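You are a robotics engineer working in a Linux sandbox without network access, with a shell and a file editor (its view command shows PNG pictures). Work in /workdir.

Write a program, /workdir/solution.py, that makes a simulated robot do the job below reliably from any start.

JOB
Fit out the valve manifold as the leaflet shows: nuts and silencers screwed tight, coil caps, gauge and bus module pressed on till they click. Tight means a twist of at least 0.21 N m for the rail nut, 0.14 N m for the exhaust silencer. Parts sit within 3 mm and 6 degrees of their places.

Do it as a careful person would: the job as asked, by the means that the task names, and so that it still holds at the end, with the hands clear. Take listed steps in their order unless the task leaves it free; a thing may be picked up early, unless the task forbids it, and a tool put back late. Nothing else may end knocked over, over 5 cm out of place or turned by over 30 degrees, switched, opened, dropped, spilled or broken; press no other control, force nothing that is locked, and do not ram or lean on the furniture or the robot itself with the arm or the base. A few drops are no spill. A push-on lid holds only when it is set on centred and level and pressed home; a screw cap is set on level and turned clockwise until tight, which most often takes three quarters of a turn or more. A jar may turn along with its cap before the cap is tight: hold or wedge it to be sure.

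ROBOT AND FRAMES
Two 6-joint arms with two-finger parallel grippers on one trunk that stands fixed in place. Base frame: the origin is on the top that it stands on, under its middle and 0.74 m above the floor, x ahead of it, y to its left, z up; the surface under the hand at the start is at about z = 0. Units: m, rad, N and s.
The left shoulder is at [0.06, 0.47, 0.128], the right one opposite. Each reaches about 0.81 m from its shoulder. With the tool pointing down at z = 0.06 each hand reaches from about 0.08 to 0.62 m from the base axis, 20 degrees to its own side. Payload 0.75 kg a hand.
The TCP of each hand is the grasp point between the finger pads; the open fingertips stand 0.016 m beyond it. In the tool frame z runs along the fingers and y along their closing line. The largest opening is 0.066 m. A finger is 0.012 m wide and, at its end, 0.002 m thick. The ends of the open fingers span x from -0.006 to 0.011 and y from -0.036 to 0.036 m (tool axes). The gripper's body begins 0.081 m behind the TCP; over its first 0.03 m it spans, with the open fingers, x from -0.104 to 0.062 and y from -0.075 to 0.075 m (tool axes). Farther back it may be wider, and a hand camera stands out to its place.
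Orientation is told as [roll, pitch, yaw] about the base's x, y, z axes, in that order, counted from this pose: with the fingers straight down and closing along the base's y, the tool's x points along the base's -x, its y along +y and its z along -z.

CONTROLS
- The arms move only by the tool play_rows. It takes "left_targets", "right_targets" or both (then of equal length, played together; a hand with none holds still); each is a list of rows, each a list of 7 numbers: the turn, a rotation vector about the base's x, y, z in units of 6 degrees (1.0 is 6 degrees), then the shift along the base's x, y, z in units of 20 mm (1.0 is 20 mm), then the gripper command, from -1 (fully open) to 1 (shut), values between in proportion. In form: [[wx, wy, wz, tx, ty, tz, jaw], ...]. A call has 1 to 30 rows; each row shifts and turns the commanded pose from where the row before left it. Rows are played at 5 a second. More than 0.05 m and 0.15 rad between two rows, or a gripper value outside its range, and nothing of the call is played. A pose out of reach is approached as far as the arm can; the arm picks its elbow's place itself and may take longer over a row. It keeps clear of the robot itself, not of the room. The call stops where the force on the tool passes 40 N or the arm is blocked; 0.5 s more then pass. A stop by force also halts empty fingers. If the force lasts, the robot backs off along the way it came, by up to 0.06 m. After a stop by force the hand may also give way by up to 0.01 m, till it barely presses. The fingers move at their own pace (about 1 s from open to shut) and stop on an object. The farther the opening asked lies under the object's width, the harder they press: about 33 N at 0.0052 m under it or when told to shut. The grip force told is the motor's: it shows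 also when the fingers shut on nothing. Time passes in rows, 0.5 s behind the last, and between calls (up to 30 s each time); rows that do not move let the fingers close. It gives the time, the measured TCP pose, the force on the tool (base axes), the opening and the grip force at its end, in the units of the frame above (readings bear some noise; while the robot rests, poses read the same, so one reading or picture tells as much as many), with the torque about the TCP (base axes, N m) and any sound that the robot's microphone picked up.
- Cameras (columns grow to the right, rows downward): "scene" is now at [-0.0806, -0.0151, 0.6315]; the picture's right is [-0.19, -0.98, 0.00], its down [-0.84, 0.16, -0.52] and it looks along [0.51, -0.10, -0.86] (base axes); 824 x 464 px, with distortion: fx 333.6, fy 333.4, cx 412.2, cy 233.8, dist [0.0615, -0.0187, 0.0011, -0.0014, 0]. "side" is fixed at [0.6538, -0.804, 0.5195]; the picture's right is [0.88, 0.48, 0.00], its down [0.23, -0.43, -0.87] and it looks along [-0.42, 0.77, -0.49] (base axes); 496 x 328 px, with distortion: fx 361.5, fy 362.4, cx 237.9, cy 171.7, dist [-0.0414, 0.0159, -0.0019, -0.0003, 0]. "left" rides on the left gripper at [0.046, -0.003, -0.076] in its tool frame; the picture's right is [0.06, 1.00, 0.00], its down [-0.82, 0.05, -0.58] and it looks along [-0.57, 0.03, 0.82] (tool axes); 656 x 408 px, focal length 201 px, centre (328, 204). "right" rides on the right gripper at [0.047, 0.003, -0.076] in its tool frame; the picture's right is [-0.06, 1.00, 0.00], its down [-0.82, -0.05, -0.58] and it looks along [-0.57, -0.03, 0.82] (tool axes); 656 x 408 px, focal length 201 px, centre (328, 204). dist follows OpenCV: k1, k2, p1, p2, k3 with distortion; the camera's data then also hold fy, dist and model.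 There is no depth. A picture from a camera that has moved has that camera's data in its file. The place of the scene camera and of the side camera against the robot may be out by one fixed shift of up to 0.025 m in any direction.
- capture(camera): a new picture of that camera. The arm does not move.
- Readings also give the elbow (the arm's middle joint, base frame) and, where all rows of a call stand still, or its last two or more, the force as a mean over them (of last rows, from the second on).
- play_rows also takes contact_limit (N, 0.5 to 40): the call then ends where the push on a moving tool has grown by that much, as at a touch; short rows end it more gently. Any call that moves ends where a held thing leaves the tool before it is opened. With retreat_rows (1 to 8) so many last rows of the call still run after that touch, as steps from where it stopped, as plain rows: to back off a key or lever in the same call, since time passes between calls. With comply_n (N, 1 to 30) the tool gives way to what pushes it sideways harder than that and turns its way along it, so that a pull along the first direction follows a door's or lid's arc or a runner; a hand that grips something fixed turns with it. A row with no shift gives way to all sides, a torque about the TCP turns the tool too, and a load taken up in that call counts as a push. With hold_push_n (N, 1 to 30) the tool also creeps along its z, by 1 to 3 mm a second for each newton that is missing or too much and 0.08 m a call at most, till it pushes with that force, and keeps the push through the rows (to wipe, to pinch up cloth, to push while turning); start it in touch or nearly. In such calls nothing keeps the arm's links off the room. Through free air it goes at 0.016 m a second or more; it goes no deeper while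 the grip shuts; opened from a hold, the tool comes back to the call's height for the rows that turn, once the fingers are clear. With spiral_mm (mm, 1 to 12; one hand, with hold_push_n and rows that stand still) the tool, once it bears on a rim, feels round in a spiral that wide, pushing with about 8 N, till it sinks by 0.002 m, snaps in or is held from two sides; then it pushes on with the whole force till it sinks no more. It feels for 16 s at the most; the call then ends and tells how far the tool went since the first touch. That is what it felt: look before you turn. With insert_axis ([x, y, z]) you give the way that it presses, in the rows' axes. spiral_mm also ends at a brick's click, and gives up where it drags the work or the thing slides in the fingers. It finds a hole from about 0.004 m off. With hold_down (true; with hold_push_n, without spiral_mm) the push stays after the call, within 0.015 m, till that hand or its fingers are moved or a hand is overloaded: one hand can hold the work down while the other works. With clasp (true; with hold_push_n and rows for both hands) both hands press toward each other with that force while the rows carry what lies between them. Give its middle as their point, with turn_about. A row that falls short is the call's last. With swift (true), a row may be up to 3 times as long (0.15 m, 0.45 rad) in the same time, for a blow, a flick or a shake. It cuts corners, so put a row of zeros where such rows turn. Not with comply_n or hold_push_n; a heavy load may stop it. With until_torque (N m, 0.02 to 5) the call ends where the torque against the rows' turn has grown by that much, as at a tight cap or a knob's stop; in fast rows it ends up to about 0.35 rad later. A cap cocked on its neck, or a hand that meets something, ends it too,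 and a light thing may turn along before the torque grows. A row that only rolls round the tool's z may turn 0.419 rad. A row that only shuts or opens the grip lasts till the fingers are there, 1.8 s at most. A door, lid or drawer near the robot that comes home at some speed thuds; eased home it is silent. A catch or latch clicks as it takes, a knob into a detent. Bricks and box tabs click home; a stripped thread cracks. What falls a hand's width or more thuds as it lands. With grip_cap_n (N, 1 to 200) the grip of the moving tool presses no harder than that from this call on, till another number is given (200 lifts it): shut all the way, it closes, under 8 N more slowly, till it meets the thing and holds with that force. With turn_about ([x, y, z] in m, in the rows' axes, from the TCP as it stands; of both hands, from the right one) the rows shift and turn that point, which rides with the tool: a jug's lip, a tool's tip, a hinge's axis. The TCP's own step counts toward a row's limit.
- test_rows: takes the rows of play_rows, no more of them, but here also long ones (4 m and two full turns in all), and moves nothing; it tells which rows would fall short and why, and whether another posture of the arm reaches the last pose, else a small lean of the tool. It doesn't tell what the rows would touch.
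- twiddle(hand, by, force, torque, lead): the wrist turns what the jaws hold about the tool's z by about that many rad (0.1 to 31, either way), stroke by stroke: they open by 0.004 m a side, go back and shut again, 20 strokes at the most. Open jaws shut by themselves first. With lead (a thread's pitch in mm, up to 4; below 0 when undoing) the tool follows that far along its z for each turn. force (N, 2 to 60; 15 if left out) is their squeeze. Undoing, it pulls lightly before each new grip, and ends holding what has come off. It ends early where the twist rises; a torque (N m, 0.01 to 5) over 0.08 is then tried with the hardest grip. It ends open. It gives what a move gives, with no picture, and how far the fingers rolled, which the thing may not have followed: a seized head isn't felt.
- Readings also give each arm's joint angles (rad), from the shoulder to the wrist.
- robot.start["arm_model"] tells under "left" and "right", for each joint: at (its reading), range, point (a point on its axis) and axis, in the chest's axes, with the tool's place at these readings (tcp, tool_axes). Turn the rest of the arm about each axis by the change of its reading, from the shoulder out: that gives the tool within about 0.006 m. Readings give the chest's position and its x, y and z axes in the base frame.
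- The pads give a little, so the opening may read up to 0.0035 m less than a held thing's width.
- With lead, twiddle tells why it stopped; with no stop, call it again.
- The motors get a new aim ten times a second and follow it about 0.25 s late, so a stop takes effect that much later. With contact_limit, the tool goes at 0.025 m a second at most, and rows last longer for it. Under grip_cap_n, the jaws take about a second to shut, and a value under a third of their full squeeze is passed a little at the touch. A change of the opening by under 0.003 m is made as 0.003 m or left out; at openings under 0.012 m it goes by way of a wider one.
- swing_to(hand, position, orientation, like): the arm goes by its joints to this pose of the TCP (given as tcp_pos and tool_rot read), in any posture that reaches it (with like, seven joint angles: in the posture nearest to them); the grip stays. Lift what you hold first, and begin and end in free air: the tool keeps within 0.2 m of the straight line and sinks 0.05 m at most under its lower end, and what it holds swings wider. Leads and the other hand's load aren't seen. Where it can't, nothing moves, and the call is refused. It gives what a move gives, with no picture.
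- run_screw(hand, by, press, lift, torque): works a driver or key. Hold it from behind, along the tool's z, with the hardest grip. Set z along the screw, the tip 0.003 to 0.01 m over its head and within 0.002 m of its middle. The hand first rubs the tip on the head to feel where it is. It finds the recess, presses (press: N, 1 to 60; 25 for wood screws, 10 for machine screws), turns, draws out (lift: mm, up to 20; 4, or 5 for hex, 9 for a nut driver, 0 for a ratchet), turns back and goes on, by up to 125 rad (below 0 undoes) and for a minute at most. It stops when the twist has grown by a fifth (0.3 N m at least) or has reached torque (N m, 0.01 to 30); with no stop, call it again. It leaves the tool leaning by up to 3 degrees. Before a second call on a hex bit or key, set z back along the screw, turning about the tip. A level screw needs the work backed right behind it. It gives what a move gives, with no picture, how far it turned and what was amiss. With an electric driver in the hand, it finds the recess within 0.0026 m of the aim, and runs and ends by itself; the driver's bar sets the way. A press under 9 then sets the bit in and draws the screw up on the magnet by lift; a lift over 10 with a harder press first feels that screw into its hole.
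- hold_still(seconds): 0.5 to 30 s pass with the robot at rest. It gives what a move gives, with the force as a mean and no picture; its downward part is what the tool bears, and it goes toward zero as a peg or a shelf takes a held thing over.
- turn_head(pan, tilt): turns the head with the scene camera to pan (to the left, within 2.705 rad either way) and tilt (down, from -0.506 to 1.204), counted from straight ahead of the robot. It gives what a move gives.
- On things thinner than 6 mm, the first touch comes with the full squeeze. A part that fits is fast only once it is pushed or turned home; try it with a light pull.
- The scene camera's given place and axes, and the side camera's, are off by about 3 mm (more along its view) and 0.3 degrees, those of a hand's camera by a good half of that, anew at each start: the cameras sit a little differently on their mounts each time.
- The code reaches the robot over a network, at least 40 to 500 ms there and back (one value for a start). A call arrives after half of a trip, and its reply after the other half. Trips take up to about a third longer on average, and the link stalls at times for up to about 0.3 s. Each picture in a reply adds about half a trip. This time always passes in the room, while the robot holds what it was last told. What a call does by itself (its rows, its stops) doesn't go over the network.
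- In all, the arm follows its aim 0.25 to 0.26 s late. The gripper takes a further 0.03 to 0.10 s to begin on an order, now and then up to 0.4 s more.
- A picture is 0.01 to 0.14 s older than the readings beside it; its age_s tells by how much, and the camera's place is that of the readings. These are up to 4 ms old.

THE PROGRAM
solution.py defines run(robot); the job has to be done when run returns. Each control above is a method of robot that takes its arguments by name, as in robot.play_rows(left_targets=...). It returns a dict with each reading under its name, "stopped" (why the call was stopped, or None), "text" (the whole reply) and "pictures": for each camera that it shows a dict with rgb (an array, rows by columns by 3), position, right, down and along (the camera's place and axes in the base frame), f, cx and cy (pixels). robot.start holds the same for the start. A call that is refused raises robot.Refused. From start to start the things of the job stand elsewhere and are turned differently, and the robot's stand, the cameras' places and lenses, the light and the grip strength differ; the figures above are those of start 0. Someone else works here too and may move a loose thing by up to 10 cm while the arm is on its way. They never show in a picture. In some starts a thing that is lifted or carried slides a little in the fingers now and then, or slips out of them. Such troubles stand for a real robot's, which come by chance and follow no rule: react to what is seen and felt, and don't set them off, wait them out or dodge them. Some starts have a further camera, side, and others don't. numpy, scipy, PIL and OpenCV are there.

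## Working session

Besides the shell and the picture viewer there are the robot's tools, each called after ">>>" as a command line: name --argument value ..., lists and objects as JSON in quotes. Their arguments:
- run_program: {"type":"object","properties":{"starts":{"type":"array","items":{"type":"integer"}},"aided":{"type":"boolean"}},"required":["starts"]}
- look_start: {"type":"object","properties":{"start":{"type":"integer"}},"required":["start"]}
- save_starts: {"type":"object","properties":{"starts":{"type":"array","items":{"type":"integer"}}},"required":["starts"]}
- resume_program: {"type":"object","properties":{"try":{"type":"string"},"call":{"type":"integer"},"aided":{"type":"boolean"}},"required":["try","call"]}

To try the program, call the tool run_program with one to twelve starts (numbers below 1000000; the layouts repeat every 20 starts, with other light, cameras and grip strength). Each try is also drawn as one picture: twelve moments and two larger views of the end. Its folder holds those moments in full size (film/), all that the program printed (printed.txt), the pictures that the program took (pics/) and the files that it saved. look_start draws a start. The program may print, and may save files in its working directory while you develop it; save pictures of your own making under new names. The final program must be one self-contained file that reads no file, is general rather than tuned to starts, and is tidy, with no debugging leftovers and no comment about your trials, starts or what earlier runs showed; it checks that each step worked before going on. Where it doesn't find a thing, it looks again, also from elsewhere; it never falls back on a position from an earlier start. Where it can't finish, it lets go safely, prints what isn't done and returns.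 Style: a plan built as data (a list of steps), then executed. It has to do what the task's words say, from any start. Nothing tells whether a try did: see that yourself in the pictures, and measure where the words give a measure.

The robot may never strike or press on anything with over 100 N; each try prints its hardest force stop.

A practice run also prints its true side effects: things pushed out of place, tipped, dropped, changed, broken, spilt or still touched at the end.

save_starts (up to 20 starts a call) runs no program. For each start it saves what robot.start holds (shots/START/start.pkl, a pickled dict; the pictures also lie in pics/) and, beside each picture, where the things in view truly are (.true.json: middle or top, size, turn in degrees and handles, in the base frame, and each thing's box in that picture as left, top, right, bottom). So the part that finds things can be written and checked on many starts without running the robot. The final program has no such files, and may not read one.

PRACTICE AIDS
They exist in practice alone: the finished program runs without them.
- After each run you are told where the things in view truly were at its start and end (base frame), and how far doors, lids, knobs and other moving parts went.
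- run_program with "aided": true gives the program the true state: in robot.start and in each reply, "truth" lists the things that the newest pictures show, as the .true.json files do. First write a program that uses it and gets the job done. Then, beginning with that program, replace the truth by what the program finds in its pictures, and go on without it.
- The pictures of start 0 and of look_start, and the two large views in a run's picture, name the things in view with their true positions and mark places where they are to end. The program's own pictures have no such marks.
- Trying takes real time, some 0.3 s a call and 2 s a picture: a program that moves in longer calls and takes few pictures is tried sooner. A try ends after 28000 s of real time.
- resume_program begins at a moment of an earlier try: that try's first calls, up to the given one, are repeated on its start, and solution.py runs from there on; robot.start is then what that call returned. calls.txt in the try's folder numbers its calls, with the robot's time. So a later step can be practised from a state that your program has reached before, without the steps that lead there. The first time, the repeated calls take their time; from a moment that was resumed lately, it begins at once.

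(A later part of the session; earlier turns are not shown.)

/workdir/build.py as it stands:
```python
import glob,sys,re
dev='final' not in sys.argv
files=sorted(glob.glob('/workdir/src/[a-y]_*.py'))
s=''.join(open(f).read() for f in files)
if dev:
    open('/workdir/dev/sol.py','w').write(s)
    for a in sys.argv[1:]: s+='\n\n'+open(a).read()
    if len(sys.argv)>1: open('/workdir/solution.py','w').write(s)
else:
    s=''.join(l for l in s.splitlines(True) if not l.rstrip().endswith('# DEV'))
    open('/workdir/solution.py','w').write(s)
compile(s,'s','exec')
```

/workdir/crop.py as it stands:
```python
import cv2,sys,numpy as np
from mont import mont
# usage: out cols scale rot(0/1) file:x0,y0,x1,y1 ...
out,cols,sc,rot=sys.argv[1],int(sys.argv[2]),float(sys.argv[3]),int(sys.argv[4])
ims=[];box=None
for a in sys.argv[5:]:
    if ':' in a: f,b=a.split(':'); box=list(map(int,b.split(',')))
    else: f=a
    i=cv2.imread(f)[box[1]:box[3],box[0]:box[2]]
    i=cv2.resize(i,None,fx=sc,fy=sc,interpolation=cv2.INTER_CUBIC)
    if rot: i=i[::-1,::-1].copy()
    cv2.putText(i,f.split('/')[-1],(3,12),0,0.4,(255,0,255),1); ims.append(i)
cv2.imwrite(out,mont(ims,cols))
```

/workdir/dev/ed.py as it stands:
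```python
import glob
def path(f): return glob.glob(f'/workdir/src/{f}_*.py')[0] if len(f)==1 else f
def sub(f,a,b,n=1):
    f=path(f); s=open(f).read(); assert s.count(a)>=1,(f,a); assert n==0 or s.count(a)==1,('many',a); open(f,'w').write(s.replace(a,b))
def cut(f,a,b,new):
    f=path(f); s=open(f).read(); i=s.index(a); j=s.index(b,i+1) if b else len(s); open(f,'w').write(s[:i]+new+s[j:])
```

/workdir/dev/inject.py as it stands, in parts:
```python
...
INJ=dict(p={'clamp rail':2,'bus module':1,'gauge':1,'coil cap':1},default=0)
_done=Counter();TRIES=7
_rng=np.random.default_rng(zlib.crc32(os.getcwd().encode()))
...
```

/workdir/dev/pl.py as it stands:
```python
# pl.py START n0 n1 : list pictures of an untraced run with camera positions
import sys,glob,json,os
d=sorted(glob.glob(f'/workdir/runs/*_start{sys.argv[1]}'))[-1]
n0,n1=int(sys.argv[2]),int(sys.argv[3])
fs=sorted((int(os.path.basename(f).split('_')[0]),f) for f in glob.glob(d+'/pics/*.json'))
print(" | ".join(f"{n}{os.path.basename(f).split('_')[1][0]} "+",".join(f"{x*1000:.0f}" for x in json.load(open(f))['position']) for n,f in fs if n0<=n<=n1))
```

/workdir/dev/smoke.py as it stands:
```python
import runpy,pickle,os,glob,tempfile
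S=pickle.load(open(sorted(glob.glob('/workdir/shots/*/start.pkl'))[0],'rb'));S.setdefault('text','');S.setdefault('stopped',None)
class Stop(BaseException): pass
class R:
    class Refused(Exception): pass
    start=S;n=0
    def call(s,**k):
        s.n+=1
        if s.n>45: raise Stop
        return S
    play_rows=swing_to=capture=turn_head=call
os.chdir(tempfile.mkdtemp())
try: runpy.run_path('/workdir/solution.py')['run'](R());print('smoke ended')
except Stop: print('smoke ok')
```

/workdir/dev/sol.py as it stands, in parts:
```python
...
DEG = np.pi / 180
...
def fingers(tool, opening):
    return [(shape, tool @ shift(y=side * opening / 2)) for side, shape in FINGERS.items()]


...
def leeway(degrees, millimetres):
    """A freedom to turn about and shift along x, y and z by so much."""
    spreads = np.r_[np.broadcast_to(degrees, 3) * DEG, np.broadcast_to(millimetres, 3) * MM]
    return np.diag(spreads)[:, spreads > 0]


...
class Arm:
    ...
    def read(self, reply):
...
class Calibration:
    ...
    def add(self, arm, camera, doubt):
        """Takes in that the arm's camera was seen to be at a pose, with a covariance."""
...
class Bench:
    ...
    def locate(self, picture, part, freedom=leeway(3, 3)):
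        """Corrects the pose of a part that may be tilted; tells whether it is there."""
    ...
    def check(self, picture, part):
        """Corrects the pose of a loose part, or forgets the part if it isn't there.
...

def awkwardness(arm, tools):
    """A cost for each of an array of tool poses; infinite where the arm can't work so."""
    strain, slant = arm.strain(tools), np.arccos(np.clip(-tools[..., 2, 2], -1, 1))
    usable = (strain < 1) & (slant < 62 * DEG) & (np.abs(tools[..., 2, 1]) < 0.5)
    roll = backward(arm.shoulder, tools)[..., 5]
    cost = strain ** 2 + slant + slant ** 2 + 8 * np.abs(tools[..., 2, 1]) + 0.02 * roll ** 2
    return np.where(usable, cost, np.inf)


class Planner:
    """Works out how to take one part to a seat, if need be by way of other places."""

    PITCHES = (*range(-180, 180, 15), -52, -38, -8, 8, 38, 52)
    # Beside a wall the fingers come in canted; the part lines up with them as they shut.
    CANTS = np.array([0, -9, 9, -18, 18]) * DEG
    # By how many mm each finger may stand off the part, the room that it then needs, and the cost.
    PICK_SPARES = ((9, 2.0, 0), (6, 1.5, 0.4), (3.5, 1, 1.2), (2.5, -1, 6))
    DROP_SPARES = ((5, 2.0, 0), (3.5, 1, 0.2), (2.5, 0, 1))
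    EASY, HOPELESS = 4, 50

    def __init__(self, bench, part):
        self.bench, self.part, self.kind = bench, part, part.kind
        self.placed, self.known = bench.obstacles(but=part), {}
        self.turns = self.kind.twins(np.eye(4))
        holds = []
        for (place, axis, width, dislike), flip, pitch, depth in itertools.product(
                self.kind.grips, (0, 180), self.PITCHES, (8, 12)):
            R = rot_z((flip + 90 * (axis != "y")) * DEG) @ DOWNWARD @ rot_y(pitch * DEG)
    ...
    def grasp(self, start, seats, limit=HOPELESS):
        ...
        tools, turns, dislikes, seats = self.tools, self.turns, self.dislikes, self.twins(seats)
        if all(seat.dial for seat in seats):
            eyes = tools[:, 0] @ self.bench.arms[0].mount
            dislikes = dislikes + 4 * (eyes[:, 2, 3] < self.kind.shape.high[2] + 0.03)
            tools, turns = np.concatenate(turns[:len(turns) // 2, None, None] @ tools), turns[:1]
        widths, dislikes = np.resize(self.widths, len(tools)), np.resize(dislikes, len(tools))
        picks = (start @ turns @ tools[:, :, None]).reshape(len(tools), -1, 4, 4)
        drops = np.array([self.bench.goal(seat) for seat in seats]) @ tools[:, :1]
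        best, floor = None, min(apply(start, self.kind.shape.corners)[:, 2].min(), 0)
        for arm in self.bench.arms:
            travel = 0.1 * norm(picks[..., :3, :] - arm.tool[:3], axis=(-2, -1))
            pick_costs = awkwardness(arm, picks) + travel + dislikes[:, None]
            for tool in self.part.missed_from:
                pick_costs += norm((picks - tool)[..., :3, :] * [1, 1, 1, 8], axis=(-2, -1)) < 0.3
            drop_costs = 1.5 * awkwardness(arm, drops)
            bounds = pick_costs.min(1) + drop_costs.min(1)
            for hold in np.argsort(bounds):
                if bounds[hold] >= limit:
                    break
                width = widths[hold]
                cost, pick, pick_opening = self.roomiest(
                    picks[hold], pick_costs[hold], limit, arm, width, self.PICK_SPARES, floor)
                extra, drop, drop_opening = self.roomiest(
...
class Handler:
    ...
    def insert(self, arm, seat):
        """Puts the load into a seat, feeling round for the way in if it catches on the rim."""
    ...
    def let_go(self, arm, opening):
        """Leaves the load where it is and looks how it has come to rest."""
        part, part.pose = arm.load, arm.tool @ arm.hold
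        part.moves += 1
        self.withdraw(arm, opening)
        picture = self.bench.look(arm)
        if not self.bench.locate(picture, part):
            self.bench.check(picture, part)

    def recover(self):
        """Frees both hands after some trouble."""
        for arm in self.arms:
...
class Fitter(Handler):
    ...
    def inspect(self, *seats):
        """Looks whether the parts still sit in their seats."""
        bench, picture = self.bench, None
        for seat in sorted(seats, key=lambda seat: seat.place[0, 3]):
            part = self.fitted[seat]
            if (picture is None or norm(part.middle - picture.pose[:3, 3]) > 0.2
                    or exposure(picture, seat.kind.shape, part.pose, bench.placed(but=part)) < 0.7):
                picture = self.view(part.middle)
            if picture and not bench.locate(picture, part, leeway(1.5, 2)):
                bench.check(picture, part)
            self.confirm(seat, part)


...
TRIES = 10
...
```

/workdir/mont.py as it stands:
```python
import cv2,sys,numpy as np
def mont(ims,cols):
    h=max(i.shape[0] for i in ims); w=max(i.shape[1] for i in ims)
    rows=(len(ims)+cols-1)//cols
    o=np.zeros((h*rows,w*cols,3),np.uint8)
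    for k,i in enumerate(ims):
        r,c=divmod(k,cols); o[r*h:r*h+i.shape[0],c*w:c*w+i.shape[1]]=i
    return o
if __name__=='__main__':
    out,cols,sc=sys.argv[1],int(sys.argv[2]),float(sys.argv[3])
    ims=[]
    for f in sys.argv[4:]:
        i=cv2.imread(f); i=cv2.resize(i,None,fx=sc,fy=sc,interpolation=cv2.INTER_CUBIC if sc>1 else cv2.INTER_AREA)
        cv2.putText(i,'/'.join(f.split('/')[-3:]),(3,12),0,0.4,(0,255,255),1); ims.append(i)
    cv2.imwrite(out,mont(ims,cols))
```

```bash
cd /workdir && cat > /tmp/e.py <<'EOF'
import sys; sys.path.insert(0,'dev')
from ed import *
sub('j','not bench.locate(picture, part, leeway(1.5, 2))','not bench.locate(picture, part, leeway(0.6, 1.2))')
sub('h','''def awkwardness(arm, tools):
    """A cost for each of an array of tool poses; infinite where the arm can't work so."""
    strain, slant = arm.strain(tools), np.arccos(np.clip(-tools[..., 2, 2], -1, 1))
''','''def slant_of(tools):
    return np.arccos(np.clip(-tools[..., 2, 2], -1, 1))


def awkwardness(arm, tools):
    """A cost for each of an array of tool poses; infinite where the arm can't work so."""
    strain, slant = arm.strain(tools), slant_of(tools)
''')
sub('h','''    EASY, HOPELESS = 4, 50
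''','''    # A part that a more slanted hand pushes into a fit tends to swing round in the fingers.
    SAFE_SLANT = 22 * DEG
    EASY, HOPELESS = 4, 50
''')
sub('h','''        best, floor = None, min(''','''        risks = np.maximum(slant_of(drops) - self.SAFE_SLANT, 0) * [seat.entry > 0 for seat in seats]
        best, floor = None, min(''')
sub('h','drop_costs = 1.5 * awkwardness(arm, drops)','drop_costs = 1.5 * awkwardness(arm, drops) + 12 * risks')
sub('i','''        if not self.bench.locate(picture, part):
            self.bench.check(picture, part)

    def recover''','''        if not self.bench.locate(picture, part):
            self.bench.upset.add(part.kind)
            self.bench.check(picture, part)

    def recover''')
EOF
python /tmp/e.py; python build.py final && python dev/lint.py; cat dev/inject.py dev/only_gauge.py dev/trace.py
```

```text
unused globals []
unknown attrs ['Refused', 'capture', 'equations', 'neighbors', 'play_rows', 'simplices', 'start', 'swing_to', 'test_rows']
unused attrs []
long lines [(1761, 101)]


import zlib
INJ=dict(p={'clamp rail':2,'bus module':1,'gauge':1,'coil cap':1},default=0)
_done=Counter();TRIES=7
_rng=np.random.default_rng(zlib.crc32(os.getcwd().encode()))
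def _play(s,**k):
    _T['call']=k
    import sys
    fr=sys._getframe();st=[]
    while fr: st.append(fr);fr=fr.f_back
    names=[f.f_code.co_name for f in st]
    if 'travel' in names and names[names.index('travel')+1]=='lower':
        loc=st[names.index('travel')+1].f_locals;seat=loc['seat'];key=loc['arm'].name+'_targets';rows=k[key]
        if not seat.name.startswith(('the table','the rack')) and len(rows)>5 and len(rows)<28 and _done[seat.name]<INJ['p'].get(seat.kind.name,INJ['default']):
            _done[seat.name]+=1
            rest=norm(np.cumsum(np.array(rows)[::-1,3:5],0)[::-1],axis=1)*.02
            cut_=max(1,int((rest>_rng.uniform(0,.07)).sum()))
            rows=(rows[:cut_]+[r[:6]+[-1.] for r in rows[cut_:cut_+1]]+[[0]*6+[-1.]]*3)[:30]
            o=dict(s.r.play_rows(**{key:rows}));o['text']+='\nINJECTED: left the tool';return o
    return s.r.play_rows(**k)
Spy.play_rows=_play
_attempt=attempt
def attempt(fitter,*a):
    if max(arm.reply['clock'] for arm in fitter.arms)>3000: return False
    return _attempt(fitter,*a)
import builtins
def print(*a,**k): builtins.print(*a,file=_LOG,flush=True)
PLAN[1:]=[(Fitter.press_on,PRESSED_SEATS[1])]
_p=Arm.passes
def _passes(self,path):
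    r=_p(self,path)
    if not r or near_trunk(path[-1]): log('  passes',r,path[-1][:3,3]*1e3)
    return r
Arm.passes=_passes
import pickle,time,os,traceback
np.set_printoptions(precision=1,suppress=True,linewidth=200)
_LOG=open('log.txt','w'); _N=[0]; _T={}
def log(*a): print(*a,file=_LOG,flush=True)
_STD=('_tcp_pos','_tool_rot','_contact_force','_ft_torque','_opening','_finger_force','_joint angles','_elbow','chest','head pan','clock','joints allow','_mean force','stops so far')
_BIN=open('moves.pkl','wb')
def trace(arm):
    r=arm.reply; extra=[l for l in r['text'].splitlines() if not any(k in l.split(':')[0] for k in _STD)]
    opts=dict(_T['call']);rows=opts.pop(arm.name+'_targets',[])
    pickle.dump(dict(arm=arm.name,rows=rows,opts=opts,reply={k:v for k,v in r.items() if k not in('truth','pictures')},aim=arm.aim,drag=arm.drag.copy(),reading=arm.reading,load=arm.load and arm.load.kind.name,by=[f.name for f in traceback.extract_stack()[-7:-3]]),_BIN);_BIN.flush()
    log('%.1f'%r['clock'],arm.name[0],'n%d'%len(rows),*[f'{k}={v}' for k,v in opts.items()],arm.tool[:3,3]*1e3,'F',arm.force.round(),'Mz %.2f'%r[arm.name+'_ft_torque'][2],'op %.1f/%.0f'%(arm.opening*1e3,r[arm.name+'_finger_force']),*extra)
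def keep(pic,bench,arm):
    _N[0]+=1; os.makedirs('k',exist_ok=True)
    names={id(k.shape):k.name for k in KINDS}|{id(s):'L%d'%i for i,s in enumerate(LINKS)}|{id(s):'F%d'%i for i,s in FINGERS.items()}
    d=dict(data=pic.data,pose=pic.pose,riders=[(names[id(s)],T) for s,T in pic.riders],manifold=bench.manifold,leaflet=bench.leaflet,parts=[(p.kind.name,p.pose,p.fitted,p.seen_from) for p in bench.lying()],truth=_T.get('truth'))
    if arm: d|=dict(tool=arm.tool,opening=arm.opening,load=arm.load and arm.load.kind.name,hold=arm.hold,arm=arm.name)
    pickle.dump(d,open('k/%03d.pkl'%_N[0],'wb')); log('  pic',_N[0],'cpu %.0f'%time.process_time()); return _N[0]
class Spy:
    def __init__(s,r): s.r=r
    def __getattr__(s,k): return getattr(s.r,k)
    def play_rows(s,**k): _T['call']=k; return s.r.play_rows(**k)
    def swing_to(s,**k):
        _T['call']={}
        try: return s.r.swing_to(**k)
        except s.r.Refused as e: log('REFUSED',e); raise
    def capture(s,**k):
        o=s.r.capture(**k); _T['truth']=o.get('truth'); ('heard' in o['text']) and log('CAPTURE',o['text']); return o
def truth_near(name,p):
    c=[t for t in _T.get('truth') or [] if t['name']==name]
    if not c: return None
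    t=min(c,key=lambda t:norm(np.array(t['centre'])-p)); return t['centre'],t['yaw'],t['tilt'],t.get('foot_top_z')
def off(T,G):
    tw=twist_between(G,T); return 'r%s t%s'%(G[:3,:3].T@tw[:3]/DEG,G[:3,:3].T@tw[3:]/MM)
```

```bash
cd /workdir && cat > /tmp/e.py <<'EOF'
import sys; sys.path.insert(0,'dev')
from ed import *
sub('h','risks = np.maximum(slant_of(drops) - self.SAFE_SLANT, 0) * [seat.entry > 0 for seat in seats]','risk = np.maximum(slant_of(drops) - self.SAFE_SLANT, 0) * [seat.entry > 0 for seat in seats]')
sub('h','12 * risks','12 * risk')
EOF
python /tmp/e.py; python dev/pl.py 205 1000 1545; P=runs/031_start205/pics; python crop.py v/a.png 5 0.8 0 $P/1297_right.png:168,20,488,290 $P/1319_right.png $P/1325_right.png $P/1335_right.png $P/1547_right.png $P/1573_right.png $P/1577_right.png $P/1585_right.png $P/1590_right.png $P/1592_right.png $P/1600_right.png $P/1608_right.png $P/1639_right.png $P/1644_right.png $P/1668_left.png
```

```text
1028r 260,-352,99 | 1063r 438,-384,134 | 1067r 161,-90,57 | 1069r 160,-88,52 | 1071r 160,-89,45 | 1080r 160,-90,82 | 1297r 160,-90,97 | 1319r 438,-383,134 | 1323r 163,-90,58 | 1325r 161,-90,51 | 1327r 161,-90,45 | 1335r 162,-90,83
```

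View /workdir/v/a.png

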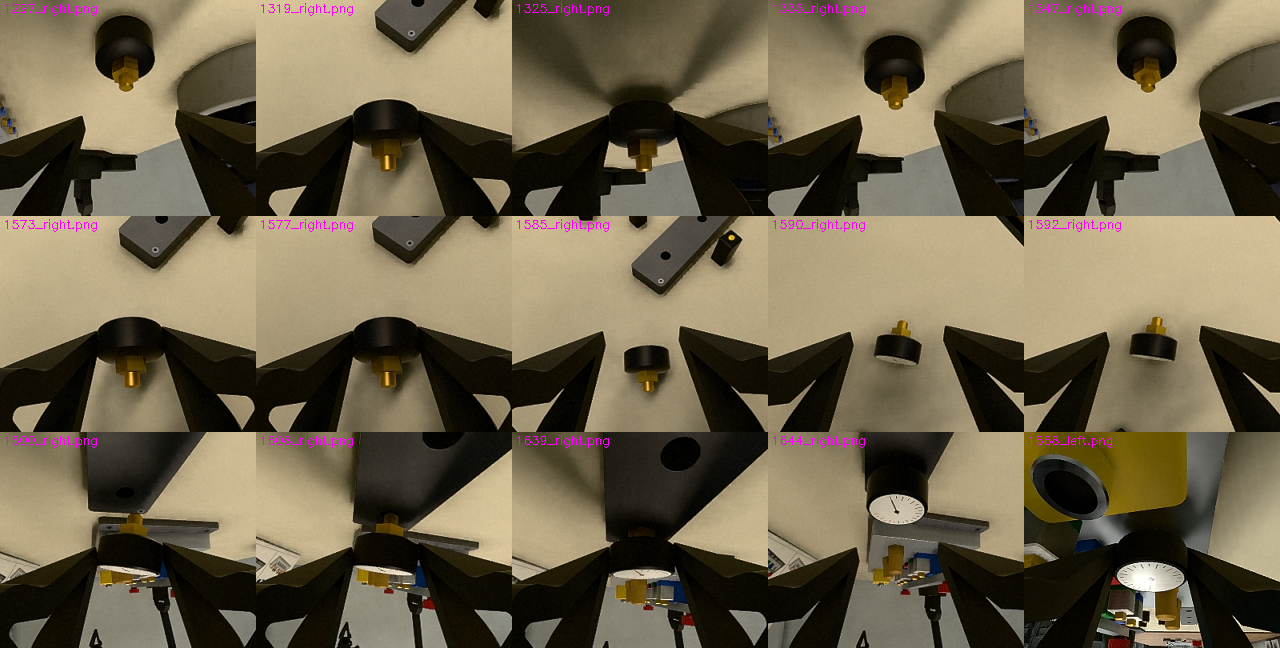

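```bash
cd /workdir && for d in runs/0{20,21,26,29,30}_*; do awk -v d=${d#runs/} '/=====/{h=$0} /left the tool/ && !/INJ/{print d, h, $1,$2,$3,$4,$5,$6,$7}' $d/log.txt; done | sed 's/=====//; s/ F.*//' | cut -c1-130; cat dev/drops.py | head -30
```

```text
020_start51  set on blue valve (station 6) 387.9 r n19 [206.3 -77.9 134.8]
021_start27  set on green valve (station 2) 146.4 l n23 [373.9 127. 137.4]
021_start29  set on blue valve (station 1) 91.9 l n20 [384.3 405.3 134.6]
021_start29  set on clamp rail (the studs) 386.0 r n12 [405.9 -60.9 130.4]
021_start29  set on exhaust silencer (exhaust 1) 1113.8 l n24 [457.6 186.7 138.4]
021_start30  set on blue valve (station 1) 86.7 l n13 [408.2 307.5 134.6]
021_start30  set on green valve (station 2) 138.2 l n20 [226.6 49.5 135.1]
021_start30  set on clamp rail (the studs) 483.9 l n10 [425.4 44.3 116. ]
021_start36  set on green valve (station 5) 227.8 l n30 [246.3 465.9 137.6]
021_start55  set on green valve (station 5) 337.9 r n20 [160.1 32.7 143.1]
021_start55  set on exhaust silencer (exhaust 1) 934.6 r n16 [ 413.8 -242. 154.8]
026_start123  set on green valve (station 5) 224.9 l n21 [471.5 129.4 129.4]
026_start135  set on green valve (station 2) 114.8 l n15 [230.1 277.7 142.7]
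026_start139  set on green valve (station 5) 263.3 l n21 [459.7 252.2 137.7]
026_start139  set on clamp rail (the studs) 437.4 r n8 [149.2 -7. 118.1]
029_start167  press on bus module (the connector) 1246.4 l n15 [364.4 277. 143.5]
029_start170  set on blue valve (station 6) 243.7 l n28 [165.1 315. 125.8]
029_start172  press on bus module (the connector) 1008.1 l n20 [388.9 409.7 136.5]
029_start178  set on blue valve (station 3) 144.7 l n23 [497.6 318.4 134.1]
030_start186  set on blanking plate (station 4) 174.4 l n17 [247.4 239.5 170.6]
import re,glob,sys,pickle,numpy as np
# drops.py RUN : for each step with a slip: where the part lay, and what it took
for d in sorted(glob.glob('/workdir/runs/%s*'%sys.argv[1])):
    L=open(d+'/log.txt').read().split('=====')[1:];t=0;out=[];cur=None
    for s in L:
        name=s.split('\n')[0].strip();ts=re.findall(r'^(\d+\.\d) ',s,re.M);t1=float(ts[-1]) if ts else t
        tr=re.findall('TROUBLE (.*)',s);pics=[int(x) for x in re.findall(r'  pic (\d+)',s)]
        if cur:
            cur['pics']+=pics;cur['picks']+=s.count('pick miss')
            if not tr or 'slipped' in tr[0]: cur['t']=t1-cur['t'];cur['ok']='stand' not in name;cur=None
            else: cur['tr'].append(' '.join(tr[0].split()[-3:]))
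        if tr and 'slipped' in tr[0]:
            cur=dict(kind=re.match('the (.*) slipped',tr[0])[1],t=t1,pics=[],picks=0,tr=[],ok=0,inj='INJECTED' in s,before=pics[-1] if pics else None);out.append(cur)
        t=t1
    print(d.split('/')[-1],'%.0f s'%t,'cpu',re.findall(r'cpu (\d+)',''.join(L))[-1])
    for c in out:
        where=''
        for n in c['pics'][:6]:
            k=pickle.load(open(d+'/k/%03d.pkl'%n,'rb'));kn=[T[:3,3] for m,T,_,_ in pickle.load(open(d+'/k/%03d.pkl'%c['pics'][0],'rb'))['parts'] if m==c['kind']]
            u=[x for x in k['truth'] or [] if x['name']==c['kind'] and all(np.hypot(*(p-x['centre'])[:2])>.02 for p in kn)]
            if u: p=(np.linalg.inv(k['manifold'])@np.r_[u[0]['centre'],1])*1e3;where='%4.0f %4.0f z%2.0f tilt %3d'%(p[0],p[1],u[0]['centre'][2]*1e3,u[0]['tilt']);break
        if len(sys.argv)>2 or c['tr'] or not c['ok'] or c['t']>150 or where and int(where[11:13])>20:
            print('  ',c['kind'][-11:],'' if c['inj'] else 'REAL',where,'ok %.0fs'%c['t'] if c['ok'] else 'FAIL','pics',c['pics'][:1],len(c['pics']),'picks',c['picks'],*c['tr'],sep=' ')
    print('   drops',len(out))
```

```bash
cd /workdir && cp dev/inject.py dev/inject_old.py && python - <<'EOF'
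s=open('dev/inject.py').read()
s=s.replace("INJ=dict(p={'clamp rail':2,'bus module':1,'gauge':1,'coil cap':1},default=0)\n_done=Counter();TRIES=7","INJ=dict(p={'clamp rail':.15,'bus module':.35,'gauge':.4,'coil cap':.15,'exhaust silencer':.2},default=.15)\n_done=Counter()")
s=s.replace("_done[seat.name]<INJ['p'].get(seat.kind.name,INJ['default']):\n            _done[seat.name]+=1","_done[seat.name[:14]]<1 and (_done.update([seat.name[:14]]) or _rng.random()<INJ['p'].get(seat.kind.name,INJ['default'])):")
s=s.replace("_rng.uniform(0,.07)","_rng.uniform(0,.14)").replace(">3000",">3600")
open('dev/inject.py','w').write(s)
EOF
python build.py final && python dev/lint.py; python build.py dev/trace.py dev/inject.py && python dev/smoke.py
```

```text
unused globals []
unknown attrs ['Refused', 'capture', 'equations', 'neighbors', 'play_rows', 'simplices', 'start', 'swing_to', 'test_rows']
unused attrs []
long lines []
smoke ok
```

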